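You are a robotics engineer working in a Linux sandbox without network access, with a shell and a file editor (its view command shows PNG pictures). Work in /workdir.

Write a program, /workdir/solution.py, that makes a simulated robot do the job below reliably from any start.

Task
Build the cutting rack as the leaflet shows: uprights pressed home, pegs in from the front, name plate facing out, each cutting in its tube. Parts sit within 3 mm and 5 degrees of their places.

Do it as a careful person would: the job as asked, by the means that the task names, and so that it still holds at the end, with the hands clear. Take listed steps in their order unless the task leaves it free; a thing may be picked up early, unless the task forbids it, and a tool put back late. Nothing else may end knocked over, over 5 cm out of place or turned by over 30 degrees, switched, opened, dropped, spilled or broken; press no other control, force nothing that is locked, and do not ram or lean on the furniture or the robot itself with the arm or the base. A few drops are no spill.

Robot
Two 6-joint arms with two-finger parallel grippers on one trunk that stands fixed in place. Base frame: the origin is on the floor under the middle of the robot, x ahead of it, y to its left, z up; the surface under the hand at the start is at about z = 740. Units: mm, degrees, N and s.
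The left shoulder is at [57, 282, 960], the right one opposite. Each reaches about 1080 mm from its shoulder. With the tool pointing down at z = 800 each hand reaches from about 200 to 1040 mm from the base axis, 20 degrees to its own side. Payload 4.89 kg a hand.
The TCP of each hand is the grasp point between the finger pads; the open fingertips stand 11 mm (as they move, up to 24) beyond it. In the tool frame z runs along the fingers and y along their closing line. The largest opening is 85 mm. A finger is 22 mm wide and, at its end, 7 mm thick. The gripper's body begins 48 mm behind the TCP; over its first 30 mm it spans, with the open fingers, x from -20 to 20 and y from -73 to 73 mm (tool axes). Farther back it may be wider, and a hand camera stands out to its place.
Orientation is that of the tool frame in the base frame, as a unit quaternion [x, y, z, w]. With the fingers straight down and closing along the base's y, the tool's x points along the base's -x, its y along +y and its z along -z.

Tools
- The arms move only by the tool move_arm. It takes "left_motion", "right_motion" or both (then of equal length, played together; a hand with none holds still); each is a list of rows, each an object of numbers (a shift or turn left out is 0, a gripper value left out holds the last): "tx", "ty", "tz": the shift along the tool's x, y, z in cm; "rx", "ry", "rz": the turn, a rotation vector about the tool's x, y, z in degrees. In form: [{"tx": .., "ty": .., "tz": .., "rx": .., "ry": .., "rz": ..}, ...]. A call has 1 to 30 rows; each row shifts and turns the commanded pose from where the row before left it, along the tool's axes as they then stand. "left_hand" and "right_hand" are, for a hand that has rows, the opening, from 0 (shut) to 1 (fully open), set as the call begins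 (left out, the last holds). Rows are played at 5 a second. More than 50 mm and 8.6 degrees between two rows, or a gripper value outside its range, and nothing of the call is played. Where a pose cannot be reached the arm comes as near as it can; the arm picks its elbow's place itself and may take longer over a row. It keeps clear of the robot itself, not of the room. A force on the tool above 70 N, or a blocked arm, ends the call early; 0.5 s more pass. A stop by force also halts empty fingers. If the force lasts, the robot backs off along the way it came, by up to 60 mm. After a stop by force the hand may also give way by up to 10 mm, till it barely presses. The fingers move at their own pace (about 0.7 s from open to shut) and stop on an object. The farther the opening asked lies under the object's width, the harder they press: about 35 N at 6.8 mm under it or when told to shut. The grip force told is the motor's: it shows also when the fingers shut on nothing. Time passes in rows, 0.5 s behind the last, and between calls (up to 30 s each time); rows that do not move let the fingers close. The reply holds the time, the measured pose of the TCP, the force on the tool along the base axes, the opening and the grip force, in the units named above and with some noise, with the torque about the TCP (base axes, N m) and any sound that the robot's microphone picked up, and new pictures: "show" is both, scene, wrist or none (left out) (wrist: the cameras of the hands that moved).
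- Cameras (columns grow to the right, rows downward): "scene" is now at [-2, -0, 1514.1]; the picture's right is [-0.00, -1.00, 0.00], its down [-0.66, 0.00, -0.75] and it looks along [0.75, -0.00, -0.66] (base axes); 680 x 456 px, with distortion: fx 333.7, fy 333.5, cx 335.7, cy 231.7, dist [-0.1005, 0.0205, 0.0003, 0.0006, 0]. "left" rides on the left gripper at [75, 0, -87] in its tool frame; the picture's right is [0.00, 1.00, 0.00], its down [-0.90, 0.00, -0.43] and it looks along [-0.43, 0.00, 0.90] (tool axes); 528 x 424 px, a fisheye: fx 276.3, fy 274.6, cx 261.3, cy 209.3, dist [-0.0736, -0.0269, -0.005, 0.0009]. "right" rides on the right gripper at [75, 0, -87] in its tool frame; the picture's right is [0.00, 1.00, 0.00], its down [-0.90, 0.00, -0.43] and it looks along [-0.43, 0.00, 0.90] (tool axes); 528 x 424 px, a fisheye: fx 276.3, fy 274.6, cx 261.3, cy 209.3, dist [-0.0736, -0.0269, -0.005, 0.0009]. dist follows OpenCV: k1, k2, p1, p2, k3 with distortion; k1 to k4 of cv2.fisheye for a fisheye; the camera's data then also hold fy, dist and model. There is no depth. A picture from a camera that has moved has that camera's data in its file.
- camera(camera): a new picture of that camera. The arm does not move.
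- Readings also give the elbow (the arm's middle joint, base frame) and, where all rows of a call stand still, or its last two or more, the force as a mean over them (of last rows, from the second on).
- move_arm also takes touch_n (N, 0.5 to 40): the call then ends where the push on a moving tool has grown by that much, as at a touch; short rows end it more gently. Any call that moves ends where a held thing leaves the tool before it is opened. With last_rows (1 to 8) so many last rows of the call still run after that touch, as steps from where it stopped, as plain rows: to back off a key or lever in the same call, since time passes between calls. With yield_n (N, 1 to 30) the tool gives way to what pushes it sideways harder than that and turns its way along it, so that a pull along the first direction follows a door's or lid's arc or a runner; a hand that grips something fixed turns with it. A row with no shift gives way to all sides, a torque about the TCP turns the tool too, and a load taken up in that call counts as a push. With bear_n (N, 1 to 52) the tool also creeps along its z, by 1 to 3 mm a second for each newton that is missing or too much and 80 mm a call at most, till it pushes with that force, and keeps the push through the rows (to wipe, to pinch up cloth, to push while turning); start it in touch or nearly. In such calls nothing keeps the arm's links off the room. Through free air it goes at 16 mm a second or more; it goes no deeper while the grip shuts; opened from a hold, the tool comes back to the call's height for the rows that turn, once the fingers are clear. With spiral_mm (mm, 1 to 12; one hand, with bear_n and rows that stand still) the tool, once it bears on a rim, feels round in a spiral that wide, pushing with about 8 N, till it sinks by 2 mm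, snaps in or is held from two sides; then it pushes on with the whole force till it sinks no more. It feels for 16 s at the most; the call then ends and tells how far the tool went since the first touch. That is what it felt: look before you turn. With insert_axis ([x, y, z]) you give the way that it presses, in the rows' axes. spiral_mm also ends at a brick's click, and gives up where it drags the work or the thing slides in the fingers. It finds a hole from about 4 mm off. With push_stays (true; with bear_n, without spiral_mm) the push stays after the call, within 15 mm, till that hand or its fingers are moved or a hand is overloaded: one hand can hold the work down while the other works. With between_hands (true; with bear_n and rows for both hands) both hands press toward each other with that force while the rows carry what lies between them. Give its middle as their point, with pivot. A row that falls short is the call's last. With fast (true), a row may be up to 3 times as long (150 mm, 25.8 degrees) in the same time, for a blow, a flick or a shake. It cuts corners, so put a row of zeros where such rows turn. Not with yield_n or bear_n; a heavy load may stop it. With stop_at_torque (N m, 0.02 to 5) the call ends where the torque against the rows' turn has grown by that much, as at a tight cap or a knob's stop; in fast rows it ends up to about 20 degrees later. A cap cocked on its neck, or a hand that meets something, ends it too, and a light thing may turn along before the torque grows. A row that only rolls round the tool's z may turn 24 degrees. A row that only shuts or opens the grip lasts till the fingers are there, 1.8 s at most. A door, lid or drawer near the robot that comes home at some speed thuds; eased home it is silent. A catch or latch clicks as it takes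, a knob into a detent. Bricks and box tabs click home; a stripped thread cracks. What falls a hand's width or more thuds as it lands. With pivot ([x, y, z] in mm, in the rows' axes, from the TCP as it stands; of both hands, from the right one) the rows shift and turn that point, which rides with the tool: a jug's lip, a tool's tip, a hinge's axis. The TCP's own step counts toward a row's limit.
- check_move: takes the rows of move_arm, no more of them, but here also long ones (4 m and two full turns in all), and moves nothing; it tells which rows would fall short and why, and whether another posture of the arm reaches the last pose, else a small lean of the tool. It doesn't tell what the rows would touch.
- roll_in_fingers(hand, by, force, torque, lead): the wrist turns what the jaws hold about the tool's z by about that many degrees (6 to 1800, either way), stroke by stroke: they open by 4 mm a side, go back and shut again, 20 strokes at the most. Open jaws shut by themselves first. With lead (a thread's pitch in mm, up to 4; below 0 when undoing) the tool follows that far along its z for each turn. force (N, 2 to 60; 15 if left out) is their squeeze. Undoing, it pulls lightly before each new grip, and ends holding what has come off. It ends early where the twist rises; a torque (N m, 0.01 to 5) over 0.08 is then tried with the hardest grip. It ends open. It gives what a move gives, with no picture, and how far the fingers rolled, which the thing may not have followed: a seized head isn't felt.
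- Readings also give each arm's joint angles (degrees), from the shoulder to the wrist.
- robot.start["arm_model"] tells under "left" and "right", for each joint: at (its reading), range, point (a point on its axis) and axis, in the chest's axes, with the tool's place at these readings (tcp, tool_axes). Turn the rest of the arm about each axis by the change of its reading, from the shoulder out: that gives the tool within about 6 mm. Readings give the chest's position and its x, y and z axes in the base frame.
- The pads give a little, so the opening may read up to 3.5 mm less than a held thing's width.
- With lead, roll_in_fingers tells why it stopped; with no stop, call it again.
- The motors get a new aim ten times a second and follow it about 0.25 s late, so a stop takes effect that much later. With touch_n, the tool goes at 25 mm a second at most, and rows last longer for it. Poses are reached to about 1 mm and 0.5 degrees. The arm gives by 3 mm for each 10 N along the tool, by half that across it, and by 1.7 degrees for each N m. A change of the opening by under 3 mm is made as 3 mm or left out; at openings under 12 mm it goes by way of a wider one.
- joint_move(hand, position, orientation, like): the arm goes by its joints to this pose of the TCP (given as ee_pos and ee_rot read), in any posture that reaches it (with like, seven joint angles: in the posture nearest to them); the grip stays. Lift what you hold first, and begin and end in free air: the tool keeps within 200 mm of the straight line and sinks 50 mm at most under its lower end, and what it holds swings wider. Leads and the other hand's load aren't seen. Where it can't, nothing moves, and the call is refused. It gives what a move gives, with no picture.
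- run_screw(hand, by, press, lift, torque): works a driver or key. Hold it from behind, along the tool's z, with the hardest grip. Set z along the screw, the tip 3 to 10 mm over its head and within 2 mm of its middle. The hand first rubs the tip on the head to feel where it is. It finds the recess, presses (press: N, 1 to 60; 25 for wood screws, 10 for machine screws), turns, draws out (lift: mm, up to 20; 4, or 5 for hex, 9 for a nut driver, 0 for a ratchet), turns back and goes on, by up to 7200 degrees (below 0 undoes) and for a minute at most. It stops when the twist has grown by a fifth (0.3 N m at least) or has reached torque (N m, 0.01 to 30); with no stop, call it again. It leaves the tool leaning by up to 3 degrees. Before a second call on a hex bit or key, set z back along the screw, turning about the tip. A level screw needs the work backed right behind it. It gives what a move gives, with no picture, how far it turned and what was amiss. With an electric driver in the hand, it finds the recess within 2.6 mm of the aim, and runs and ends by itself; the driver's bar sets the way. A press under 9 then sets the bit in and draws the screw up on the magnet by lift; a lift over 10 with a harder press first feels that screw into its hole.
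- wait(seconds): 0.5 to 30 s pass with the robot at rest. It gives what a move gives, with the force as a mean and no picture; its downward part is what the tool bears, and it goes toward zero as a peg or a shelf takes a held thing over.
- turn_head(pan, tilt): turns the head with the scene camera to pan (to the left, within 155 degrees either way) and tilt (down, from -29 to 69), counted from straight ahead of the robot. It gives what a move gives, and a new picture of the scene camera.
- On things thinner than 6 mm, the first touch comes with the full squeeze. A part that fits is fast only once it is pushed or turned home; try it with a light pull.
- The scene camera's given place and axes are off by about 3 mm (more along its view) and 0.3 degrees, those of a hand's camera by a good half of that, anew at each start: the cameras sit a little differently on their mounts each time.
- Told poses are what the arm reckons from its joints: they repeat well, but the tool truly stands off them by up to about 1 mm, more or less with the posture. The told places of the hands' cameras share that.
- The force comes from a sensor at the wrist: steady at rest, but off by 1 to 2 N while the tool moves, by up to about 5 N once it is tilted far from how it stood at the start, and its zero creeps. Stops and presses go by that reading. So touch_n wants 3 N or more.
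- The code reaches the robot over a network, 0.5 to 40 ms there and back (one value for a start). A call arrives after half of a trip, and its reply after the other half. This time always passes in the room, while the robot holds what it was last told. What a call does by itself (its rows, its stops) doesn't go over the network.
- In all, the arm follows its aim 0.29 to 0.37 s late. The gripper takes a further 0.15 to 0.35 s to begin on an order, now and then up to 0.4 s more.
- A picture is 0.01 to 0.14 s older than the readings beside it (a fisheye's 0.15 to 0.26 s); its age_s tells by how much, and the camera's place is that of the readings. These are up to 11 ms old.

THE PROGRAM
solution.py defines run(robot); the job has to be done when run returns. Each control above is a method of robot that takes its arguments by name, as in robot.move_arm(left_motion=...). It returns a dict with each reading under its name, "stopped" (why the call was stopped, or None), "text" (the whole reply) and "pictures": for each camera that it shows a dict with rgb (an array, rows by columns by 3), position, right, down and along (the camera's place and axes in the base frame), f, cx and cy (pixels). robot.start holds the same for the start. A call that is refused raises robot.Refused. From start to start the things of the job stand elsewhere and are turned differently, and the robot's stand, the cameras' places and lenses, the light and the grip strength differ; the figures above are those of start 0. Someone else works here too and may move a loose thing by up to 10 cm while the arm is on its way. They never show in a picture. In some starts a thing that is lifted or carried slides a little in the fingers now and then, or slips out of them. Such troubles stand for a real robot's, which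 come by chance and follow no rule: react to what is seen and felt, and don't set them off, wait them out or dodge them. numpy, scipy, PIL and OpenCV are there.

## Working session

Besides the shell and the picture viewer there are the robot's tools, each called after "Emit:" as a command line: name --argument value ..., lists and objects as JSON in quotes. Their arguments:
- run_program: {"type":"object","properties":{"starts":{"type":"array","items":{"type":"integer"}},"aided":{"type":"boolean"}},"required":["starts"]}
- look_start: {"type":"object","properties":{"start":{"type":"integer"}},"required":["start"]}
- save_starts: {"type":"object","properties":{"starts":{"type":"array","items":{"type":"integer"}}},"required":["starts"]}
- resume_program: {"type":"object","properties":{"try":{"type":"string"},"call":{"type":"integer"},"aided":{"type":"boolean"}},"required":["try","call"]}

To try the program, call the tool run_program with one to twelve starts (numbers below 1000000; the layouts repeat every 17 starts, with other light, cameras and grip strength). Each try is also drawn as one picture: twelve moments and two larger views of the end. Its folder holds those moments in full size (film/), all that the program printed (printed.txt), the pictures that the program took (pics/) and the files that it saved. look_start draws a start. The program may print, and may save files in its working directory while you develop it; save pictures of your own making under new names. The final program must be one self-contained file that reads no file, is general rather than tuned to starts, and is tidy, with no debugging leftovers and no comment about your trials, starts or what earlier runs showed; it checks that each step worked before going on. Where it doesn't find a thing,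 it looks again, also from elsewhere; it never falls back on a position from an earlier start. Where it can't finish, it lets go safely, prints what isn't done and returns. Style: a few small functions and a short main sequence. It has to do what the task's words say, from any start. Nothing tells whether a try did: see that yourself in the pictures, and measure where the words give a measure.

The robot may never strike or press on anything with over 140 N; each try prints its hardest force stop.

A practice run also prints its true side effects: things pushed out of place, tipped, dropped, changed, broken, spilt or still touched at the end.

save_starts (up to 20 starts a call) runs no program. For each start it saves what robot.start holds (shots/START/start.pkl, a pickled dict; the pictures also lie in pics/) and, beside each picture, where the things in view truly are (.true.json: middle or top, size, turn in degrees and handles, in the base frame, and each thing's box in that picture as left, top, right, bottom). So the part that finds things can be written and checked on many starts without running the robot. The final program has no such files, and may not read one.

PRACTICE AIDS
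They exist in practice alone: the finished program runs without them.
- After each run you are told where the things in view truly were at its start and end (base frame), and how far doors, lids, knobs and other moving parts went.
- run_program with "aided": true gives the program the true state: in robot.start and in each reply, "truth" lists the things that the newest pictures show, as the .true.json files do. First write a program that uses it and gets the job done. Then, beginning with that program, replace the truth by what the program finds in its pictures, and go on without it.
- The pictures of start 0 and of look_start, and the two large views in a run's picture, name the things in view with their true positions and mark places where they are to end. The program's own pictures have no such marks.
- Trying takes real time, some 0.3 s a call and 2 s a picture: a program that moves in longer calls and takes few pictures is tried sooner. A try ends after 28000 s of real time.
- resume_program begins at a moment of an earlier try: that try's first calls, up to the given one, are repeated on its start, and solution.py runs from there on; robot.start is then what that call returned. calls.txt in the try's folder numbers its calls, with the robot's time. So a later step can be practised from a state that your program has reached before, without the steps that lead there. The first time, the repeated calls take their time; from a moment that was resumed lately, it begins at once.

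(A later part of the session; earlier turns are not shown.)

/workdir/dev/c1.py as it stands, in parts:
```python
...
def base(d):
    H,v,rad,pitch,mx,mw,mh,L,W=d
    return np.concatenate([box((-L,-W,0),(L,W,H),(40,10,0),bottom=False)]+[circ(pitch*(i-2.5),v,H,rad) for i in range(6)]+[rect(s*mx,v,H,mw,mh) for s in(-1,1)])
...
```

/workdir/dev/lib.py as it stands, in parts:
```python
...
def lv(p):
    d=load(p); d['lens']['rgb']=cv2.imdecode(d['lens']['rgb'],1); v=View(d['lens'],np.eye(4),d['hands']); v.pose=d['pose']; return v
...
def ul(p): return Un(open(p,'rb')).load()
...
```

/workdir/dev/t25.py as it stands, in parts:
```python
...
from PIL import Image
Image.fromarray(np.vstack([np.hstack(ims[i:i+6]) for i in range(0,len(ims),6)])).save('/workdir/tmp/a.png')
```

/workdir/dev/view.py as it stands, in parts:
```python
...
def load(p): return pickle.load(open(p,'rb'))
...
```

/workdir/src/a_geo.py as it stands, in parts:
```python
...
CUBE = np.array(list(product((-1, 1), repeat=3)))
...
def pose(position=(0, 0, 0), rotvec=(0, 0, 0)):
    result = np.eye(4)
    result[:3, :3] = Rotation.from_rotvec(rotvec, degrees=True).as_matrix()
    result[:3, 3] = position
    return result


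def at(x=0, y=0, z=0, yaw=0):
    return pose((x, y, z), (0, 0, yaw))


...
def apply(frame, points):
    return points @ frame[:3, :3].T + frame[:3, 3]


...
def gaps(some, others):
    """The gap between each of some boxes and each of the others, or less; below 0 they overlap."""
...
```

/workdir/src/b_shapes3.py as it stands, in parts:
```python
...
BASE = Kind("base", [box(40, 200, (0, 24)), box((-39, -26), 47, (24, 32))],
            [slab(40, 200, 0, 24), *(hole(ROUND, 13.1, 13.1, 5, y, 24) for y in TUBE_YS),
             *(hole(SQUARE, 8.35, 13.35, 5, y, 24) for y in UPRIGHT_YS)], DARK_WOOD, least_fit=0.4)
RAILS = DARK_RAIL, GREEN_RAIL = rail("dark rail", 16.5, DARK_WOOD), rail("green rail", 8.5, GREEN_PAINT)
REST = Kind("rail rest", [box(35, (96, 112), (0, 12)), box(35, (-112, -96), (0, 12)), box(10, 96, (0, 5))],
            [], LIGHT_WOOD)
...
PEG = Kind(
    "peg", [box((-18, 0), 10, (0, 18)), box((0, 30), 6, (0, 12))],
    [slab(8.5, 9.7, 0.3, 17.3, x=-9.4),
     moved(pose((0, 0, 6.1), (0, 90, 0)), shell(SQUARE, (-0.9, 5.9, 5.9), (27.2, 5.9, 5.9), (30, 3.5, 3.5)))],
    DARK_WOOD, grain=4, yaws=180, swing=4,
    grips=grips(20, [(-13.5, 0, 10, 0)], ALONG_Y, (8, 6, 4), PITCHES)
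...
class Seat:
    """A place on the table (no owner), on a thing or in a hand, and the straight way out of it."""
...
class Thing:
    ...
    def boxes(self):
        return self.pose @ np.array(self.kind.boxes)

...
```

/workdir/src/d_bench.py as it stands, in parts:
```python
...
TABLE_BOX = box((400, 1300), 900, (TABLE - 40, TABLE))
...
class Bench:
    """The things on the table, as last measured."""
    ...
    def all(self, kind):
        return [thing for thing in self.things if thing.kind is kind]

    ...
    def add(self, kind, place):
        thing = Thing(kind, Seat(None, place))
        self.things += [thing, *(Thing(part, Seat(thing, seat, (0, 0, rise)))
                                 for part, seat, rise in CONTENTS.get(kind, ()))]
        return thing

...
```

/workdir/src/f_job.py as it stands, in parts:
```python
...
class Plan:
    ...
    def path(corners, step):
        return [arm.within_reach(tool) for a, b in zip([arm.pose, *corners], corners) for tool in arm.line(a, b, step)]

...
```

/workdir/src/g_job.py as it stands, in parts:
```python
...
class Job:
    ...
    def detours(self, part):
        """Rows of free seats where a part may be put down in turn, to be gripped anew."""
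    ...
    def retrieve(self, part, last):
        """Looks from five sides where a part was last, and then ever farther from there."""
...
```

```bash
cd /workdir; cat src/g_job.py; cat mk.sh; cat dev/wrap.py
```

```text
# ---------------------------------------------------------------- the job

HOVER = 70
STEADY = (0.25, 0.5, 0.25, 0.3, 0.3, 0.3)
ON_MOUNT = (1.5, 1.5, 2, 0.3, 0.3, 0.3)
STAND_OFF = {DARK_RAIL: (-75, 0, 0), GREEN_RAIL: (-75, 0, 0), PLATE: (-25, 0, 0), PEG: (0, 0, 12)}
GUIDED_BELOW = {DARK_RAIL: 41, GREEN_RAIL: 29}   # the height over its seat where a rail is past the last step
KIT = {UPRIGHT: 2, DARK_RAIL: 1, GREEN_RAIL: 1, PEG: 2, PLATE: 1, TUBE: 6, CUTTING: 6}
LOOSE_THINGS = (GREEN_RAIL, DARK_RAIL, HOLDER, HOLDER, BLOCK, BLOCK, STAND, PEG, PEG)


class Job:
    def __init__(self, robot):
        self.robot, self.bench = robot, Bench()
        self.arms = [Arm(robot, "left"), Arm(robot, "right")]
        self.base = self.busy = None
        self.done = []

    # ------------------------------------------------------------ getting about

    def travel(self, arm, goal):
        if self.busy not in (None, arm):
            self.park(self.busy)
        self.busy = arm
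        stop = arm.follow(plan_route(self.bench, arm, goal))
        if stop:
            raise Trouble(f"a move ended early: {stop}")

    def park(self, arm):
        self.travel(arm, tool_at(480, arm.sign * 520, 1080))
        self.busy = None

    def look_from(self, arm, tool):
        self.travel(arm, tool)
        return arm.look()

    def head_view(self):
        return View(self.robot.turn_head(pan=0, tilt=42)["pictures"]["scene"], np.eye(4), NO_BOXES)

    # ------------------------------------------------------------ finding things

    def survey(self):
        """Finds the base, sets the hands' cameras right by it, and then finds all the rest."""
        for arm in self.arms:
            self.park(arm)
        views = [self.head_view()]
        self.base = self.bench.add(BASE, at(*BENCH.mean(0), TABLE))
        self.find(self.base, views, self.base.pose[:3, 3])
        for arm in self.arms:
            self.calibrate(arm)
            x, y = self.base.pose[:2, 3]
            views += [self.look_from(arm, tool_at(x - 110, y + arm.sign * aside, 1060, 0, -10)) for aside in (110, 380)]
        for kind in LOOSE_THINGS:
            self.find(self.bench.add(kind, at()), views, self.base.pose[:3, 3])
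        for kind in RAILS:
            self.bench.add(REST, self.bench.all(kind)[0].pose @ at(z=-12))
        cuttings = self.bench.all(CUTTING)
        scores = [[leafiness(cutting, plant, views) for plant in PLANT_ORDER] for cutting in cuttings]
        for cutting, i in zip(cuttings, linear_sum_assignment(scores, maximize=True)[1]):
            cutting.plant = PLANT_ORDER[i]

    def look_at(self, point):
        """A view of a point from above, by the hand that reaches there best."""
        tool = tool_at(point[0] - 25, point[1], max(highest(self.bench.boxes()), TABLE + 140) + 60, 0, -10)
        return self.look_from(max(self.arms, key=lambda arm: arm.spare(tool)), tool)

    def find(self, thing, views, near):
        """Searches the views for a thing, then the table from close by, beginning near a point."""
        spots = [apply(self.base.pose, np.array((x, y, 0))) for x in (-130, 0, 110) for y in range(-480, 481, 160)]
        for spot in (None, *sorted(spots, key=lambda spot: norm(spot - near))):
            if self.bench.search(thing, views if spot is None else [self.look_at(spot)]):
                if thing.kind is not PEG:
                    return
                if self.bench.search(thing, [self.look_at(thing.pose[:3, 3])], around(thing, 25)):
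                    return
        raise Trouble(f"the {thing.kind.name} is not to be found")

    def calibrate(self, arm):
        """Learns how the camera sits on its hand from four views of the base."""
        views = []
        for aside, height, yaw in ((150, 200, 0), (60, 150, 90), (60, 90, 0), (60, 90, -90)):
            views.append(self.look_from(arm, at(*self.base.pose[:3, 3]) @ tool_at(-20, arm.sign * aside, height, yaw=yaw)))
            self.bench.fit(self.base, views[-1:], on_table(BASE, 7))
        for scale in (1, 0.3):
            spread = scale * np.array((*on_table(BASE, 2), *ON_MOUNT))
            motion, mount, support = align(self.base.edges, views, grown(self.base.boxes, -1.5), self.base.pose, spread)
            self.base.pose, arm.mount = motion @ self.base.pose, arm.mount @ mount
            for view in views:
                view.pose = view.pose @ mount

    def locate(self, thing, view):
        """Measures a thing anew, after the one that it stands on; tells whether that one is found."""
        root = thing.root
        return (self.bench.fit(root, [view], on_table(root.kind, 2)) > root.kind.least_fit
                or self.bench.search(root, [view], around(root, 130)))

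    def shows(self, part, view):
        """Measures a part anew; tells whether the view shows it in its seat."""
        if not self.locate(part, view):
            return False
        return part.seat.owner is None or self.bench.fit(part, [view], IN_SEAT, part.pose) > part.kind.least_fit

    def confirms(self, part, view):
        """Tells whether a part is in its seat beyond doubt: of a cutting the leaves must show too."""
        return self.shows(part, view) and (not part.plant or leafiness(part, part.plant, [view]) > 0.15)

    def check_hold(self, plan, part, view):
        """Measures how the part sits in the fingers: as before, or slid down and drooping."""
        if not plan.holds:
            raise Trouble(f"the {part.kind.name} is not in the fingers")
        pads = plan.arm.pose @ at(z=fingertip(plan.width) - 6)
        level = unit(np.cross(pads[:3, 1], -Z))
        pads[:3, 0], pads[:3, 2] = level, np.cross(level, pads[:3, 1])
        before = part.seat
        support, steady = self.bench.fit(part, [view], STEADY, pads), part.seat
        part.seat = before
        slid = max(self.bench.fit(part, [view], (0.5, 0.5, 4, 0.3, part.kind.swing, 0.3), pads) for _ in range(2))
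        if slid < support + 0.08:
            part.seat = steady
        if max(support, slid) < part.kind.least_fit:
            raise Trouble(f"the {part.kind.name} has moved in the fingers")

    def measure(self, plan, part, seat):
        """Measures the held part and its seat in one picture; tells whether the seat is found."""
        view = plan.arm.look()
        self.check_hold(plan, part, view)
        if seat.owner is None:
            return True
        found = self.locate(seat.owner, view)
        if found and seat.owner.seat.owner:
            self.bench.fit(seat.owner, [view], IN_SEAT, seat.owner.pose)
        return found

    # ------------------------------------------------------------ moving parts

    def pick(self, plan, part):
        arm, planned = plan.arm, part.pose

        def aim(height):
            if not self.shows(part, arm.look()) or distance(planned, part.pose) > 6 or angle(planned, part.pose) > 6:
                raise Trouble(f"the {part.kind.name} is not where it was")
            arm.slide(at(z=height) @ part.pose @ plan.tool)

        self.travel(arm, at(z=HOVER) @ part.pose @ plan.tool)
        arm.grip(plan.opening)
        aim(HOVER)
        if arm.slide(part.pose @ plan.tool, touch_n=6):
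            part.snags += (plan.tool,)
            raise Trouble(f"the fingers met something by the {part.kind.name}")
        aim(0)
        if part.kind is CUTTING:
            arm.clasp(plan.width)
        else:
            arm.grip(plan.width - 8)
        held = inv(arm.pose) @ part.pose
        held[1, 3] = inv(plan.tool)[1, 3]
        origin, floor, part.seat = part.seat, lowest(part.boxes), Seat(arm, held)
        arm.slide(origin.exit @ arm.pose, touch_n=25)
        self.check_hold(plan, part, arm.look())
        if lowest(part.boxes) < floor + 2:
            arm.slide(inv(origin.exit) @ arm.pose, touch_n=4)
            part.seat, part.snags = origin, (*part.snags, plan.tool)
            raise Trouble(f"the {part.kind.name} does not come up with the hand")

    def place(self, plan, part, seat):
        arm, in_rack = plan.arm, seat.owner is not None and seat.owner.root is self.base
        stand_off = pose(STAND_OFF.get(part.kind, (0, 0, 0))) if in_rack else at()
        special = {PEG: self.push_in, DARK_RAIL: self.thread, GREEN_RAIL: self.thread} if in_rack else {}
        insert = special.get(part.kind, self.lower_in)
        for _ in range(3):
            self.travel(arm, stand_off @ entrance(part, seat))
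            known, is_in = self.base.pose, False
            if not self.measure(plan, part, seat):
                raise Trouble(f"the {seat.owner.root.kind.name} is not where it was")
            if part.kind in RAILS and distance(known, self.base.pose) < 2.5 and angle(known, self.base.pose) < 1:
                self.base.pose = known  # a held rail hides too much of the rack for a fine measure
            arm.slide(stand_off @ entrance(part, seat), touch_n=12)
            try:
                is_in = insert(plan, part, seat)
            finally:
                if not is_in:
                    arm.slide(seat.exit @ arm.pose, touch_n=25)
            if is_in:
                break
        else:
            raise Trouble(f"the {part.kind.name} does not go in")
        part.seat = seat
        self.release(plan)
        if in_rack and part.kind is UPRIGHT:
            self.press(arm, part)
        if not (self.confirms(part, arm.look()) or self.confirms(part, self.look_at(part.pose[:3, 3]))):
            raise Trouble(f"the {part.kind.name} is not seen in its place")

    def lower_in(self, plan, part, seat):
        """Lowers a part into its seat, and feels round where it catches; tells whether it is in."""
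        arm, left = plan.arm, np.inf
        slack = 12 if part.kind is UPRIGHT and seat.owner is self.base else 2
        line_up(arm, part, seat)
        for _ in range(6):
            arm.shift(to_go(part, seat) - Z, 2.5, touch_n=part.kind.touch)
            self.measure(plan, part, seat)
            before, left = left, -to_go(part, seat)[2]
            if left < slack:
                return norm(to_go(part, seat)[:2]) < 4
            if left > before - 1:
                if part.kind is CUTTING:
                    break
                arm.feel_in()
        return False

    def thread(self, plan, rail, seat):
        """Eases a rail down the uprights, giving way to them; tells whether it is on both.

        Where an end hangs on a step, the rail is levelled and swayed. Where it binds below the
        steps, it is left to slide the rest, since pushing on would wedge it.
        """
        arm, hangs = plan.arm, 0
        line_up(arm, rail, seat)
        for _ in range(45):
            low, high = sorted((rail.pose @ at(y=y) - seat.pose)[2, 3] for y in UPRIGHT_YS)
            askew, guided = high - low > 4.5, high < GUIDED_BELOW[rail.kind]
            hangs += askew
            if high < 2.5 or askew and (guided or hangs > 8):
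                break
            middle = at(*rail.pose[:2, 3], seat.pose[2, 3] + high - (1 if askew else 4), yaw_of(rail.pose))
            path = arm.line(arm.pose, middle @ inv(rail.seat.place), 0.4 if hangs else 1)
            sways = (0.9 if hangs and not guided else 0) * np.sin(np.arange(len(path))[::-1] * np.pi / 2)
            arm.follow([turn(yaw * Z, middle[:3, 3]) @ tool for yaw, tool in zip(sways, path)], yield_n=1.5, touch_n=12)
            self.check_hold(plan, rail, arm.look())
        return high < GUIDED_BELOW[rail.kind] + 3

    def push_in(self, plan, peg, seat):
        """Slides a peg into its hole, a little high so that its head clears the rail; tells whether it is in."""
        arm = plan.arm
        arm.slide(at(z=0.8) @ entrance(peg, seat), 2, touch_n=4)
        rise = (at(z=0.8) @ entrance(peg, seat) - arm.pose)[2, 3]
        for depth in (-23, 1, 1, 1, 1):
            x, y, _ = (seat.pose @ at(depth) - peg.pose)[:3, 3]
            arm.shift((x, y, rise), 1.5, touch_n=4)
            self.measure(plan, peg, seat)
            left = to_go(peg, seat) @ seat.pose[:3, 0]
            if not 1.5 < left < 27.5:
                break
            rise = 0.5 if depth > 0 and left > 17 else 0
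            if left < 17:   # let go for a moment, a wedged peg lines up with its hole
                arm.grip(plan.opening)
                arm.grip(plan.width - 8)
        return left < 2

    def release(self, plan):
        plan.arm.grip(plan.opening)
        plan.arm.slide(plan.arm.within_reach(at(z=HOVER) @ plan.arm.pose), 8)

    def press(self, arm, upright):
        """Presses an upright home with the shut fingers."""
        home = upright.pose @ at(z=104 + fingertip(0)) @ DOWN
        arm.grip(0)
        for _ in range(3):
            self.travel(arm, at(z=25) @ home)
            arm.slide(home, 2, touch_n=5)
            arm.follow([arm.pose] * 20, bear_n=50)
            proud = arm.pose[2, 3] - home[2, 3]
            for _ in range(2):  # the first move only takes the push off
                arm.slide(at(z=HOVER) @ home, 12)
            if proud < 2:
                return
        raise Trouble("the upright does not snap home")

    def detours(self, part):
        """Rows of free seats where a part may be put down in turn, to be gripped anew."""
        kind, base = part.kind, self.base.pose
        if kind is CUTTING:
            seats = [Seat(tube, at(z=120), (0, 0, 74)) for tube in self.bench.all(TUBE)]
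            seats += [Seat(block, place, (0, 0, rise)) for block in self.bench.all(BLOCK) for _, place, rise in CONTENTS[BLOCK]]
            return [[seat] for seat in seats if min(distance(seat.pose, t.pose) for t in self.bench.all(CUTTING)) > 20]
        if kind is GREEN_RAIL:
            return [[Seat(None, self.bench.all(REST)[0].pose @ at(z=12))]]
        if kind is PLATE:
            return [[Seat(self.bench.all(STAND)[0], at(z=12, yaw=yaw), (0, 0, 20))] for yaw in (0, 180)]
        if kind is UPRIGHT:
            return [[Seat(None, base @ at(x, 0, z, yaw) @ pose(rotvec=(90, 0, 0)) @ at(z=-44, yaw=roll))]
                    for x, z, roll in ((8, 37, 0), (8, 37, 180), (20, 48, 90), (20, 48, -90)) for yaw in (0, 180)]
        if kind is PEG:
            flats = [Seat(None, base @ at(x, y)) for x in (-135, -90) for y in (-170, -55, 55, 170)]
            flats = [flat for flat in flats if gaps(flat.pose @ PEG.boxes, self.bench.boxes(without=[part])).min() > 9]
            on_head = pose((9, 0, 18), (0, -90, 0))
            return [[flat] for flat in flats] + [[Seat(None, flat.pose @ at(yaw=yaw) @ on_head), flat]
                                                 for flat in flats for yaw in (0, 90, -90)]
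        return []

    def next_move(self, part, goal):
        """The plan for the part's next move and where that ends: at the goal or on the way there."""
        best = plan_grip(self.bench, self.arms, part, part.seat, goal)
        cost, end = best.cost, goal
        for seats in self.detours(part) if cost > 11 else ():
            if distance(seats[0].pose, goal.pose) > 20:
                legs, allowed = [], cost - 4 * len(seats)
< truncated lines 298-300 >
...e:
                        break
                    allowed = np.sqrt(allowed ** 2 - legs[-1].cost ** 2)
                else:
                    best, cost, end = legs[0], 4 * len(seats) + norm([leg.cost for leg in legs]), seats[0]
        return best, end

    def free(self, kind, plant=None):
        return [thing for thing in self.bench.all(kind) if thing not in self.done and thing.plant == plant]

    def source(self, kind, goal, plant=None):
        """The handiest free part of a kind that a hand can bring to the goal, if there is one."""
        parts = sorted(self.free(kind, plant),
                       key=lambda part: part.pose[0, 3] if plant else distance(part.pose, goal.pose))
        return next((part for part in parts if self.next_move(part, goal)[0].arm), None)

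    def put_back(self, plan, part, seat):
        """Returns a held part to a seat; failing that, lowers it until it stands on something."""
        try:
            self.place(plan, part, seat)
        except Trouble:
            if part.seat.owner is plan.arm and plan.holds:
                plan.arm.shift((TABLE - lowest(part.boxes) - 5) * Z, touch_n=4)

    def recover(self, plan, part, seats):
        """Frees the hand after a trouble, and finds the part again: in one of the seats or fallen."""
        if part.seat.owner is plan.arm and plan.holds:
            self.put_back(plan, part, seats[0])
        last = part.pose
        if part.seat.owner is plan.arm:
            part.seat = seats[0]
        self.release(plan)
        seats = sorted((seat for seat in seats if seat.owner), key=lambda seat: distance(seat.pose, last))
        if not any(self.sits_in(part, seat) for seat in seats):
            self.retrieve(part, last)
            near = (seat for seat in seats if distance(seat.pose, part.pose) < 2 and angle(seat.pose, part.pose) < 2)
            part.seat = next(near, part.seat)
        if part.kind is UPRIGHT and part.seat.owner is self.base:
            self.press(plan.arm, part)

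    def sits_in(self, part, seat):
        view = self.look_at(seat.pose[:3, 3])
        if not self.locate(seat.owner, view):
            self.find(seat.owner.root, [view], seat.pose[:3, 3])
            view = self.look_at(seat.pose[:3, 3])
        part.seat = seat
        return self.confirms(part, view)

    def retrieve(self, part, last):
        """Looks from five sides where a part was last, and then ever farther from there."""
        part.seat = Seat(None, at())
        spots = [self.base.pose @ at(x, y) for x in (-100, 110) for y in range(-440, 441, 220)]
        for spot in (last, *sorted(spots, key=lambda spot: distance(spot, last))) if part.kind not in (TUBE, CUTTING) else ():
            views = [self.look_at(spot[:3, 3] + (x, y, 0)) for x, y in ((0, 0), (0, 130), (110, 0), (0, -130), (-110, 0))]
            if self.bench.trace(part, views, pose(spot[:3, 3], rotvec(last))):
                twins = [part.pose @ twin for twin in part.kind.twins]
                part.pose = min(twins, key=lambda twin: (part.kind is PLATE and facing(twin, views) < 0, angle(twin, last)))
                return
        raise Trouble(f"the {part.kind.name} is lost")

    def install(self, kind, goal, plant=None):
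        """Brings a part to its place in the rack, setting about it anew after each trouble."""
        part = self.source(kind, goal, plant) or self.free(kind, plant)[0]
        for _ in range(8):
            origin, (plan, seat) = part.seat, self.next_move(part, goal)
            if plan.arm is None:
                raise Trouble(f"there is no way to grip the {kind.name}")
            try:
                if kind in RAILS and seat is goal:
                    self.locate(self.base, self.look_from(plan.arm, goal.exit @ goal.pose @ plan.tool))
                self.pick(plan, part)
                self.place(plan, part, seat)
            except Trouble as trouble:
                print(f"{trouble}; trying again".capitalize())
                self.recover(plan, part, [origin, seat])
            if part.seat.owner is goal.owner and distance(part.pose, goal.pose) < 3:
                self.done.append(part)
                return part
        raise Trouble(f"the {kind.name} could not be put in its place")

    def ease(self, goal, plant):
        """How easily the hand that is nearest to a cutting reaches its goal."""
        cutting = min(self.free(CUTTING, plant), key=lambda part: part.pose[0, 3])
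        arm = min(self.arms, key=lambda arm: norm(arm.shoulder - cutting.pose[:3, 3]))
        return arm.spare(goal.pose @ DOWN)

    def build(self):
        base = self.base
        uprights = [self.install(UPRIGHT, Seat(base, at(5, y, 24), (0, 0, 28))) for y in UPRIGHT_YS]
        self.install(DARK_RAIL, Seat(base, at(5, 0, 48.7), (0, 0, 90)))
        green = self.install(GREEN_RAIL, Seat(base, at(5, 0, 94), (0, 0, 45)))
        for upright in uprights:
            self.install(PEG, Seat(upright, at(-8, 0, 78.2), (-38, 0, 0)))
        self.install(PLATE, Seat(base, at(-32.5, 0, 24), (0, 0, 20)))
        tubes = [self.install(TUBE, Seat(green, at(0, y, -87), (0, 0, 106))) for y in TUBE_YS]
        goals = [(Seat(tube, at(z=120), (0, 0, 74)), plant) for tube, plant in zip(tubes, PLANT_ORDER)]
        goals.sort(key=lambda entry: self.ease(*entry))
        while goals:
            possible = (i for i, entry in enumerate(goals) if self.source(CUTTING, *entry))
            self.install(CUTTING, *goals.pop(next(possible, 0)))


def leafiness(cutting, plant, views):
    """How much of the place of a cutting's leaves has that plant's colour, from 0 to 1."""
    leaves = apply(cutting.pose, np.array([list(product((-2, 0, 2), range(-9, 10, 3), range(20, 52, 4)))]))
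    hues = np.concatenate([view.colours(leaves)[0] - view.table_colour for view in views])[:, :2]
    return np.nan_to_num(np.exp(-(norm(hues - LEAVES[plant], axis=1) / 0.3) ** 2)).mean()


def facing(plate, views):
    """Above 0 if a name plate at that pose has its light face where the views show it."""
    face = apply(plate, np.array([list(product((0,), range(-30, 31, 5), (12, 18, 24)))]))
    lights = [view.colours(face)[0, :, 2] - view.table_colour[2] + 0.6 for view in views]
    return np.nansum([light * (unit(face[0] - view.eye) @ plate[:3, 0]) for light, view in zip(lights, views)])


def entrance(part, seat):
    """The pose of the hand that holds a part just outside its seat."""
    return seat.exit @ seat.pose @ inv(part.seat.place)


def line_up(arm, part, seat):
    """Brings a held part exactly before its seat. The joints stick and slip, so each move misses a little."""
    for allowed in np.geomspace(0.5, 2, 10):
        if abs(seat.exit @ seat.pose @ part.kind.boxes - part.boxes)[:, :2].sum(2).max() < allowed:
            return
        arm.slide(entrance(part, seat), touch_n=12)


def to_go(part, seat):
    return (seat.pose - part.pose)[:3, 3]


def run(robot):
    job = Job(robot)
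    try:
        job.survey()
        job.build()
        print("The rack is built.")
    except Trouble as trouble:
        missing = Counter(KIT) - Counter(part.kind for part in job.done)
        print(f"Giving up: {trouble}. Not in place:", ", ".join(f"{n} x {kind.name}" for kind, n in missing.items()))
    with suppress(Trouble):
        job.park(job.busy or job.arms[0])

#!/bin/bash
# usage: mk.sh [STOP] [RESUME]   |  mk.sh final
cd /workdir
if [ "$1" = final ]; then cat src/*.py > solution.py; else
{ cat src/*.py; echo; echo "STOP=${1:-99}; RESUME='${2}'; DROPS=[${DROPS}]; COLLECT=${COLLECT:-0}; TRIALS=[${TRIALS}]"; cat dev/wrap.py $EXTRA; } > solution.py; fi
python3 -m py_compile solution.py && wc -l solution.py


# ======================= DEV HARNESS =======================
import pickle as _pk, io as _io, time as _time, traceback as _tb, os as _os, sys as _sys
_KINDS={k.name:k for k in globals().values() if isinstance(k,Kind)}
_S=dict(n=0,clock=0,fit=0,log=None,job=None,t0=_time.time())
np.set_printoptions(precision=1,suppress=True,linewidth=200)
def _log(*a):
    if _S['log']: _S['log'].write(f"[{_S['n']}|{_S['clock']:.0f}] "+' '.join(map(str,a))+'\n'); _S['log'].flush()
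def _p(T): return ' '.join(f'{v:.1f}' for v in T[:3,3])+' / '+' '.join(f'{v:.2f}' for v in rotvec(T))
class _Robot:
    def __init__(s,r): s._r=r; s.start=r.start; s.Refused=r.Refused
    def __getattr__(s,name):
        f=getattr(s._r,name)
        def call(**kw):
            rep=f(**kw); _S['n']+=1; _S['clock']=rep.get('clock',_S['clock']); _S['rep']=rep if 'clock' in rep else _S.get('rep')
            if rep.get('truth'): _S['truth']=rep['truth']
            if (rep.get('stopped') and 'as much as was asked' not in rep['stopped']) or 'sound' in rep['text'] or 'heard' in rep['text']: _log('  !!',(rep.get('stopped') or '')[:150],'|',[l for l in rep['text'].split('\n') if 'sound' in l or 'heard' in l])
            _S['text']=rep['text']
            return rep
        return call
class _Pk(_pk.Pickler):
    def persistent_id(s,o):
        if isinstance(o,Kind): return ('kind',o.name)
        if isinstance(o,_Robot): return ('robot',)
        if isinstance(o,type) and globals().get(o.__name__) is o and o.__module__==Kind.__module__: return ('class',o.__name__)
class _Un(_pk.Unpickler):
    def persistent_load(s,i): return _KINDS[i[1]] if i[0]=='kind' else globals()[i[1]] if i[0]=='class' else _S.get('robot')
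def _view_state(v): return dict(lens={**v.lens,'rgb':cv2.imencode('.png',v.lens['rgb'])[1]},pose=v.pose,hands=v.hands)
def _wrap(cls,name,before=None,after=None):
    if not hasattr(cls,name): return
    f=getattr(cls,name)
    def g(*a,**k):
        c=before(*a,**k) if before else None
        try: r=f(*a,**k)
        except Trouble as e:
            if not getattr(e,'seen',0): _log('TROUBLE in',name,':',e); e.seen=1
            raise
        if after: after(r,c,*a,**k)
        return r
    setattr(cls,name,g)
def _after_follow(r,c,s,path,**o):
    rep=_S['rep']; h=s.side
    if h+'_hand' in o: _log(f"  {h[0]} grip {o[h+'_hand']*85:.1f} ->",s.opening,rep[h+'_grip_force'],'F',rep[h+'_ft_force'],r or '')
    elif o or r or distance(s.pose,path[-1])>4: _log(f'  {h[0]} move',*(f'{k}={v}' for k,v in o.items()),'err',s.pose[:3,3]-path[-1][:3,3],f'{rotvec(s.pose@inv(path[-1]))[2]:.2f}yaw F',rep[h+'_ft_force'],'T%.2f'%rep[h+'_torque'][2],s.opening,(r or '')[:18])
def _after_look(v,c,s,*a):
    v.id=_S['n']; _pk.dump(_view_state(v),open(f'v{v.id}.pkl','wb'))
def _before_fit(b,t,views,spread,frame=None):
    if not _S.get('searching'):
        with open(f"f{_S['fit']}.pkl",'wb') as f: _Pk(f).dump((b,t,[getattr(v,'id',0) for v in views],spread,frame))
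    return t.pose
def _after_fit(r,c,b,t,views,spread,frame=None):
    if _S.get('searching'): return
    F=at(*c[:3,3]) if frame is None else frame; d=inv(F)@t.pose@inv(c)@F
    _log(f"  fit{_S['fit']} v{getattr(views[0],'id',0)} {t.kind.name}{' HELD' if isinstance(t.seat.owner,Arm) else ''} sup {float(r):.2f} d {_p(d)}"+(f'  at {t.pose[0,3]:.1f} {t.pose[1,3]:.1f} {yaw_of(t.pose):.2f}' if t.seat.owner is None else '')); _S['fit']+=1
def _before_search(b,t,views,*a,**k):
    with open(f"s{_S['n']}_{b.things.index(t)}.pkl",'wb') as f: _Pk(f).dump((b,t,[getattr(v,'id',0) for v in views],a,k))
    _S['searching']=1
def _after_search(r,c,b,t,*a,**k):
    _S['searching']=0; _log('  search',t.kind.name,r,_p(t.pose))
def _plan_txt(p,part):
    T=part.pose@p.tool; return f'{p.arm.side} cost {p.cost:.1f} w {p.width} o {p.opening} at {p.tool[:3,3]} z {np.round(T[:3,2],2).tolist()} yaw {yaw_of(T@DOWN):.0f} spare {float(p.arm.spare(T)):.0f}'
_wrap(Arm,'follow',after=_after_follow); _wrap(Arm,'look',after=_after_look); _wrap(Job,'head_view',after=_after_look)
_wrap(Bench,'fit',_before_fit,_after_fit); _wrap(Bench,'search',_before_search,_after_search)
_wrap(Job,'pick',lambda j,p,part,*a:_log('PICK',part.kind.name,part.plant or '',part.pose[:3,3],_plan_txt(p,part)))
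_wrap(Job,'place',lambda j,p,part,seat,*a:_log('PLACE',part.kind.name,seat.pose[:3,3]))
_wrap(Job,'calibrate',after=lambda r,c,j,arm,*a:_log('MOUNT',arm.side,_p(arm.mount)))
for _n in ('travel','locate','check_hold','press','survey','next_move','find'): _wrap(Job,_n)
_wrap(Job,'recover',lambda j,p,part,*a:_log('RECOVER',part.kind.name),lambda r,c,j,p,part,*a:_log('RECOVERED',part.seat.owner and part.seat.owner.kind.name,_p(part.pose)))
_wrap(Arm,'feel_in',after=lambda r,c,a:_log('SPIRAL',[l for l in _S['text'].split(chr(10)) if 'first touch' in l],(_S['rep']['stopped'] or '')[28:90]))
_install=Job.install
def _inst(j,kind,*a,**k):
    i=_S.get('i',0); _S['i']=i+1
    if RESUME and i<_S['skip']: return j.done[i]
    with open(f'ck{i}.pkl','wb') as f: _Pk(f).dump((j,_S['n']))
    _log(f"=== STEP {i} {kind.name} (resume call {_S['n']}) real {_time.time()-_S['t0']:.0f}")
    if i>=STOP: raise KeyboardInterrupt
    return _install(j,kind,*a,**k)
Job.install=_inst
_run=run
def run(robot):
    _S['log']=open('log.txt','w'); r=_S['robot']=_Robot(robot); _S['t0']=_time.time()
    if RESUME:
        j,_S['n']=_Un(open(RESUME,'rb')).load(); _S['skip']=len(j.done)
        Job.__init__=lambda s,robot: s.__dict__.update(j.__dict__); Job.survey=lambda s:None
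    try: _run(r)
    except KeyboardInterrupt: pass
    except Exception: _log(_tb.format_exc()); print(_tb.format_exc().split(chr(10))[-2])
    _log('END real',round(_time.time()-_S['t0']))
# ---- injected drops
_travel=Job.travel
def _travel_drop(j,arm,goal):
    load=[t for t in j.bench.things if t.seat.owner is arm]; step=_S.get('i',0)-1
    if not load or step not in DROPS or step in _S.setdefault('dropped',set()): return _travel(j,arm,goal)
    _S['dropped'].add(step); part=load[0]; path=plan_route(j.bench,arm,goal)
    rng=np.random.default_rng(int(abs(arm.robot.start['left_ee_pos'][0])*10+arm.robot.start['pictures']['scene']['rgb'][::9,::9].sum())+step)
    k=int(rng.integers(0,max(1,len(path)-2))); w=arm.opening
    if k: arm.follow(path[:k])
    arm.follow(path[k:k+3],**{arm.side+'_hand':min(1,(w+9)/85)}); arm.grip(max(0,w-8))
    _log('INJECTED DROP',part.kind.name,k,len(path),_p(part.pose))
    if COLLECT:
        c=part.pose[:3,3]; j.bench.things.remove(part); arm.grip(85)
        vs=[j.look_at(c+np.array((dx,dy,0))) for dx,dy in ((0,0),(0,130),(110,0),(0,-130),(-110,0))]
        with open(f'drop{step}.pkl','wb') as f: _Pk(f).dump((j,part.kind,part.pose,[v.id for v in vs],_S['n']))
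        raise _Skip
    raise Trouble('a move ended early: injected drop')
Job.travel=_travel_drop
class _Skip(Exception): pass
_inst2=Job.install
def _inst3(j,kind,*a,**k):
    try: return _inst2(j,kind,*a,**k)
    except _Skip: return None
    except Trouble as e:
        if not DROPS or _S['i']-1 not in (0,4,5): raise
        print('step failed:',e); j.bench.things=[t for t in j.bench.things if t.kind is not kind or t in j.done or distance(t.pose,_S['first'].get(t,at()))<5]
Job.install=_inst3
_wrap(Job,'survey',after=lambda r,c,j:_S.update(first={t:t.pose for t in j.bench.things}))
```

```bash
cd /workdir; sed -n 288,310p src/g_job.py; cat dev/t27.py; cat dev/t2.py; cat dev/lib.py; cat dev/ed.py; cat ev.sh; ls runs | tail -30
```

```text
                                                 for flat in flats for yaw in (0, 90, -90)]
        return []

    def next_move(self, part, goal):
        """The plan for the part's next move and where that ends: at the goal or on the way there."""
        best = plan_grip(self.bench, self.arms, part, part.seat, goal)
        cost, end = best.cost, goal
        for seats in self.detours(part) if cost > 11 else ():
            if distance(seats[0].pose, goal.pose) > 20:
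                legs, allowed = [], cost - 4 * len(seats)
                for leg in zip([part.seat, *seats], [*seats, goal]):
                    legs.append(plan_grip(self.bench, self.arms, part, *leg, allowed))
                    if legs[-1].arm is None:
                        break
                    allowed = np.sqrt(allowed ** 2 - legs[-1].cost ** 2)
                else:
                    best, cost, end = legs[0], 4 * len(seats) + norm([leg.cost for leg in legs]), seats[0]
        return best, end

    def free(self, kind, plant=None):
        return [thing for thing in self.bench.all(kind) if thing not in self.done and thing.plant == plant]

    def source(self, kind, goal, plant=None):
from lib import *
import time
from multiprocessing import Pool
def one(f):
    j,kind,T,ids,n=ul(f); vs=[lv(f'{os.path.dirname(f)}/v{i}.pkl') for i in ids]; step=int(f[-5])
    L=[l for l in open(os.path.dirname(f)+'/log.txt') if 'INJECTED' in l and int(l[1:].split('|')[0])<n][-1].split(); T=pose([*map(float,L[-7:-4])],[*map(float,L[-3:])])
    p=Thing(kind,Seat(None,T)); j.bench.things.append(p); it=iter(vs); j.look_at=lambda x:next(it); name=f.split('/')[-2][9:]+f[-9:-4]
    try: j.retrieve(p,T)
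    except StopIteration: return name+' not found'
    b=j.base; goal=[Seat(b,at(5,175,24),(0,0,28)),Seat(b,at(5,-175,24),(0,0,28)),Seat(b,at(5,0,48.7),(0,0,90)),Seat(b,at(5,0,94),(0,0,45)),Seat(b,at(-3,175,102.2),(-38,0,0)),Seat(b,at(-3,-175,102.2),(-38,0,0)),Seat(b,at(-32.5,0,24),(0,0,20))][step]
    out=f'{name} {kind.name[:5]} {apply(p.pose,kind.middle).round()} up {p.pose[2,:3].round(2)}'
    for _ in range(4):
        t=time.time(); pl,s=j.next_move(p,goal)
        if not pl.arm: return out+f' NO WAY {time.time()-t:.0f}s'
        out+=f' | {pl.arm.side[0]} c{pl.cost:.0f} w{pl.width} {time.time()-t:.0f}s'; p.seat=s
        if s is goal: break
    return out
fs=sorted(sum((glob.glob(f'/workdir/runs/{a}*/drop*.pkl') for a in sys.argv[1:]),[]))
with Pool(2) as P: print('\n'.join(P.map(one,fs,1)))
from lib import *
import time
class R: start=load('/workdir/shots/0/start.pkl')
K={k.name:k for k in list(globals().values()) if isinstance(k,Kind)}
only=os.environ.get('ONLY','')
for s in map(int,sys.argv[1:]):
    j=Job(R); t0=time.time(); out=[]
    for n,T in load(f'/workdir/tmp/lay{s}.pkl'): j.bench.add(K[n],T)
    j.base=j.bench.all(BASE)[0]
    for k in (DARK_RAIL,GREEN_RAIL): j.bench.add(REST,j.bench.all(k)[0].pose@at(z=-12))
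    for c,p in zip(sorted(j.bench.all(CUTTING),key=lambda t:(t.pose[1,3]<j.base.pose[1,3],t.pose[0,3])),['coleus','inch plant','inch plant','pothos','coleus','pothos']): c.plant=p
    def pick(p,part):
        out.append(f'{part.kind.name[0]}{p.arm.side[0].upper()}{p.cost:.0f}')
        if only and only in part.kind.name: T=part.pose@p.tool; out.append(f'[o{p.opening:.0f} {p.tool[:3,3].round(1)} z{T[:2,2].round(2)}]')
    def place(p,part,seat): part.seat=seat
    j.pick,j.place=pick,place; j.look_from=j.locate=j.press=lambda *a:None
    try: j.build()
    except Trouble as e: out.append(f'!! {e}')
    print(s,' '.join(out),f'{time.time()-t0:.0f}s',flush=True)
import sys,glob,pickle,os
sys.path.insert(0,'/workdir/dev')
import view as V
from view import load,save,big,stack
SRC=''.join(open(f).read() for f in sorted(glob.glob('/workdir/src/*.py')))
exec(compile(SRC,'src','exec'))
np.set_printoptions(precision=2,suppress=True,linewidth=170)
def toolpose(c,h):
    T=np.eye(4); T[:3,:3]=Rotation.from_quat(c['read'][h+'_ee_rot']).as_matrix(); T[:3,3]=c['read'][h+'_ee_pos']; return T
def overlay(view,edges,k=3,im=None,col=(0,255,255)):
    if im is None: im=cv2.resize(view.lens['rgb'],None,fx=k,fy=k,interpolation=cv2.INTER_CUBIC)
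    for p in view.project(edges[:,0]): cv2.circle(im,tuple(np.round((p+.5)*k-.5).astype(int)),1,col,-1)
    return im
def crop(im,view,P,k,w,h=None,flip=True):
    h=h or w; u,v=(view.project(np.array(P,float))*k).astype(int); im=np.pad(im,((1500,1500),(1500,1500),(0,0)))[v+1500-h:v+1500+h,u+1500-w:u+1500+w]
    return im[::-1,::-1] if flip else im
def fitdims(model,n,x0,sig,rs=(4,3,2,1.5,1.5)):
    """model(p,i)->view,edges(world),boxes; generic dimension fit"""
    x0=np.array(x0,float); sig=np.array(sig,float); x=np.zeros(len(x0))
    for reach in rs:
        A=[];m=[];s=[]
        for i in range(n):
            v,E,B=model(x0+x*sig,i); idx=np.concatenate([E,np.arange(len(E))[:,None,None]*np.ones((1,1,3))],1)
            sight=unit(v.eye-E[:,0]); f=np.einsum("nij,nj->ni",E[:,2:],sight); sm=(E[:,2]*E[:,3]).sum(1)>.9
            k=np.where(sm,f.prod(1)<0,f.max(1)>.15)&v.shows(E[:,0],grown(B,-1.5))
            if k.sum()==0: continue
            px=v.project(E[k,0]); al=unit(v.project(E[k,0]+.1*E[k,1])-px); ac=al[:,::-1]*(-1,1)
            off=np.linspace(-reach-1.5,reach+1.5,61); mi,st=nearest_edges(off,contrast_across(v,px,al,ac,off,.6),reach)
            J=[]
            for d in np.eye(len(x))*1e-4:
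                v2,E2,_=model(x0+(x+d)*sig,i)
                if len(E2)!=len(E): v2,E2,_=model(x0+(x-d)*sig,i); sg=-1
                else: sg=1
                J.append(sg*((v2.project(E2[k,0])-px)*ac).sum(1)*1e4)
            A.append(np.transpose(J)); m.append(mi); s.append(st)
        A=np.concatenate(A);m=np.concatenate(m);s=np.concatenate(s)
        for _ in range(6):
            w=s**2/(1+(m/(reach/3.5))**2)**2*3
            st=np.linalg.solve(A.T*w@A+np.eye(len(x)),A.T@(w*m)-x); x+=st; m=m-A@st
    print('support',np.mean((abs(m)<.8)&(s>.3)).round(2),len(m))
    return x0+x*sig
def lv(p):
    d=load(p); d['lens']['rgb']=cv2.imdecode(d['lens']['rgb'],1); v=View(d['lens'],np.eye(4),d['hands']); v.pose=d['pose']; return v
KINDS={k.name:k for k in list(globals().values()) if isinstance(k,Kind)}
KINDS['rest']=REST
class Un(pickle.Unpickler):
    def persistent_load(s,i): return KINDS[i[1]] if i[0]=='kind' else globals()[i[1]] if i[0]=='class' else None
def ul(p): return Un(open(p,'rb')).load()
def top(v,area,k=1.0,z=740):
    x,y=np.meshgrid(np.arange(area[1][0],area[0][0],-1/k),np.arange(area[1][1],area[0][1],-1/k),indexing='ij')
    return v.sample(v.project(np.dstack([x,y,0*x+z]))).clip(0,255).astype(np.uint8)
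DEBUG=[]
def sub(f,a,b,n=1):
    f='/workdir/'+f; s=open(f).read(); assert a in s,(f,a); open(f,'w').write(s.replace(a,b) if n==0 else s.replace(a,b,n))
def between(f,a,b,new):
    f='/workdir/'+f; s=open(f).read(); i=s.index(a); j=s.index(b,i) if b else len(s); open(f,'w').write(s[:i]+new+s[j:])
#!/bin/bash
# events of a run
for f in /workdir/runs/$1*/log.txt; do echo "## $(basename $(dirname $f)) steps $(grep -c '=== STEP' $f) $(tail -1 $f)"; grep 'TROUBLE\|RECOVER\|SPIRAL\|!! [a-z]\|thud\|Error' $f | grep -v 'it sank and' | cut -c1-${2:-140}; done
027_start110
028_start111
028_start112
028_start113
028_start114
028_start115
028_start116
029_start115
030_start115
031_start112
031_start115
031_start119
031_start121
031_start127
031_start128
031_start130
031_start135
032_start128
033_start128
034_start128
035_start112
035_start115
035_start119
035_start121
035_start128
035_start130
036_start115
036_start119
036_start121
036_start128
```

```bash
cd /workdir/dev; export OMP_NUM_THREADS=1 OPENBLAS_NUM_THREADS=1
cat > t28.py <<'E'
# cache the found poses of the saved drops
from lib import *
from multiprocessing import Pool
def one(f):
    j,kind,T,ids,n=ul(f); vs=[lv(f'{os.path.dirname(f)}/v{i}.pkl') for i in ids]; step=int(f[-5])
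    L=[l for l in open(os.path.dirname(f)+'/log.txt') if 'INJECTED' in l and int(l[1:].split('|')[0])<n][-1].split(); T=pose([*map(float,L[-7:-4])],[*map(float,L[-3:])])
    p=Thing(kind,Seat(None,T)); j.bench.things.append(p); it=iter(vs); j.look_at=lambda x:next(it); name=f.split('/')[-2][9:]+f[-9:-4]
    try: j.retrieve(p,T)
    except StopIteration: return name,None
    return name,(f,p.pose,step)
fs=sorted(sum((glob.glob(f'/workdir/runs/{a}*/drop*.pkl') for a in sys.argv[1:]),[]))
with Pool(2) as P: r=dict(P.map(one,fs,1))
pickle.dump(r,open('/workdir/tmp/drops.pkl','wb')); print([k for k in r if r[k] is None])
E
python3 -W ignore t28.py 026 027 028
cat > dl.py <<'E'
from lib import *
DR={k:v for k,v in load('/workdir/tmp/drops.pkl').items() if v}
def case(name):
    f,T,step=DR[name]; j,kind,_,ids,n=ul(f); p=Thing(kind,Seat(None,T)); j.bench.things.append(p)
    b=j.base; goal=[Seat(b,at(5,175,24),(0,0,28)),Seat(b,at(5,-175,24),(0,0,28)),Seat(b,at(5,0,48.7),(0,0,90)),Seat(b,at(5,0,94),(0,0,45)),Seat(b,at(-3,175,102.2),(-38,0,0)),Seat(b,at(-3,-175,102.2),(-38,0,0)),Seat(b,at(-32.5,0,24),(0,0,20))][step]
    return j,p,goal
def why(j,part,start,goal,n=4):
    costs, widths, tools = map(np.array, zip(*part.kind.grips))
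    poses = np.array([start.pose, goal.pose, start.exit @ start.pose, goal.exit @ goal.pose])[:, None] @ tools
    tilt = np.degrees(np.arccos(np.clip(-poses[..., 2, 2], -1, 1))).max(0)
    names=['table']+[t.kind.name for t in j.bench.things if t is not part for _ in t.kind.boxes]
    others = np.array([TABLE_BOX, *j.bench.boxes(without=[part])]); res=[]
    for arm in j.arms:
        spare=arm.spare(poses).min(0); ok=np.flatnonzero((tilt<=56)&(spare>0))
        print('  ',arm.side,'tilt ok',(tilt<=56).sum(),'min tilt %.0f'%tilt.min(),'reach ok',len(ok))
        for i in ok:
            w=widths[i]; worst=[]
            for nm,seat in (('start',start),('goal',goal)):
                g=np.min([gaps(arm.boxes(at(z=r)@seat.pose@tools[i],o),others) for r,o in ((0,w),(0,min(85,w+7)),(25,min(85,w+7)))],0)
                a,b=np.unravel_index(g.argmin(),g.shape); worst.append((g.min(),nm,int(a),names[b]))
            res.append((min(worst)[0],arm.side[0],int(w),round(tilt[i]),[(round(float(x[0]),1),*x[1:]) for x in worst]))
    for r in sorted(res,reverse=True)[:n]: print('    ',*r[1:])
E
cat > t29.py <<'E'
from dl import *
for name in sys.argv[1:]:
    j,p,goal=case(name); print(name,(inv(j.base.pose)@p.pose)[:3,3].round(),'up',p.pose[2,:3].round(2),'x',p.pose[:3,0].round(2))
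    D=j.detours(p); D=[d for d in D if len(d)==2][:3] if p.kind is PEG else D[:8:2]
    for seats in D:
        for leg in zip([p.seat,*seats],[*seats,goal]):
            print(' leg',(inv(j.base.pose)@leg[1].pose)[:3,3].round()); why(j,p,*leg,n=2)
            if p.kind is not PEG: break
E
python3 -W ignore t29.py 113drop4
```

```text
['111drop4', '114drop6']
113drop4 [-147.  354.   19.] up [-0.23 -0.05 -0.97] x [ 0.41 -0.88 -0.23]
 leg [-126. -170.   18.]
   left tilt ok 8 min tilt 54 reach ok 0
   right tilt ok 8 min tilt 54 reach ok 2
     r 20 54 [(-48.8, 'start', 13, 'tube'), (-44.2, 'goal', 13, 'upright')]
     r 20 54 [(-48.8, 'start', 13, 'tube'), (-44.2, 'goal', 13, 'upright')]
 leg [-135. -170.    0.]
   left tilt ok 32 min tilt 45 reach ok 0
   right tilt ok 32 min tilt 45 reach ok 14
     r 20 50 [(-7.1, 'start', 15, 'table'), (-3.1, 'goal', 14, 'green rail')]
     r 20 50 [(-0.0, 'start', 15, 'table'), (-7.2, 'goal', 14, 'green rail')]
 leg [ -3. 175. 102.]
   left tilt ok 202 min tilt 0 reach ok 91
   right tilt ok 202 min tilt 0 reach ok 51
     l 20 0 [(6.0, 'start', 0, 'table'), (2.7, 'goal', 0, 'upright')]
     l 20 0 [(6.0, 'start', 0, 'table'), (2.7, 'goal', 6, 'upright')]
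 leg [-135. -161.   18.]
   left tilt ok 8 min tilt 54 reach ok 8
   right tilt ok 8 min tilt 54 reach ok 8
     r 20 55 [(-48.2, 'start', 13, 'tube'), (-0.0, 'goal', 0, 'table')]
     l 20 55 [(-48.2, 'start', 13, 'tube'), (-0.0, 'goal', 0, 'table')]
 leg [-135. -170.    0.]
   left tilt ok 32 min tilt 45 reach ok 0
   right tilt ok 32 min tilt 45 reach ok 14
     r 20 45 [(-30.9, 'start', 12, 'tube'), (-22.3, 'goal', 13, 'upright')]
     r 20 50 [(-31.9, 'start', 12, 'tube'), (-3.2, 'goal', 0, 'table')]
 leg [ -3. 175. 102.]
   left tilt ok 202 min tilt 0 reach ok 91
   right tilt ok 202 min tilt 0 reach ok 51
     l 20 0 [(6.0, 'start', 0, 'table'), (2.7, 'goal', 0, 'upright')]
     l 20 0 [(6.0, 'start', 0, 'table'), (2.7, 'goal', 6, 'upright')]
 leg [-135. -179.   18.]
   left tilt ok 8 min tilt 54 reach ok 0
   right tilt ok 8 min tilt 54 reach ok 8
     r 20 55 [(-48.2, 'start', 13, 'tube'), (-32.9, 'goal', 12, 'tube')]
     r 20 55 [(-48.2, 'start', 13, 'tube'), (-32.9, 'goal', 12, 'tube')]
 leg [-135. -170.    0.]
   left tilt ok 32 min tilt 45 reach ok 0
   right tilt ok 32 min tilt 45 reach ok 14
     r 20 50 [(-7.1, 'start', 15, 'table'), (-3.1, 'goal', 14, 'green rail')]
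     r 20 50 [(-1.3, 'start', 15, 'rail rest'), (-7.2, 'goal', 14, 'green rail')]
 leg [ -3. 175. 102.]
   left tilt ok 202 min tilt 0 reach ok 91
   right tilt ok 202 min tilt 0 reach ok 51
     l 20 0 [(6.0, 'start', 0, 'table'), (2.7, 'goal', 0, 'upright')]
     l 20 0 [(6.0, 'start', 0, 'table'), (2.7, 'goal', 6, 'upright')]
```

```bash
cd /workdir/dev; export OMP_NUM_THREADS=1 OPENBLAS_NUM_THREADS=1
cat > t30.py <<'E'
from lib import *
K={k.name:k for k in list(globals().values()) if isinstance(k,Kind)}
ims=[]
for s in range(0,17,2):
    b=Bench()
    for n,T in load(f'/workdir/tmp/lay{s}.pkl'): b.add(K[n],T)
    for k in RAILS: b.add(REST,b.all(k)[0].pose@at(z=-12))
    im=np.full((300,480,3),255,np.uint8)
    for t in b.things:
        if t.kind in RAILS: continue
        for B in t.boxes:
            P=apply(B,CUBE); q=np.c_[240-P[:,1]*.4,(1150-P[:,0])*.4].astype(np.int32); cv2.polylines(im,[cv2.convexHull(q)],True,(200,0,0) if t.kind is BASE else (0,0,0),1)
    cv2.putText(im,f'{s} base x {b.all(BASE)[0].pose[0,3]:.0f}',(5,290),0,.5,(0,0,200)); im[0]=0; im[:,0]=0; ims.append(im)
cv2.imwrite('/workdir/tmp/a.png',np.vstack([np.hstack(ims[i:i+3]) for i in (0,3,6)])[...,::-1])
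E
python3 t30.py
```

```text
(no output)
```

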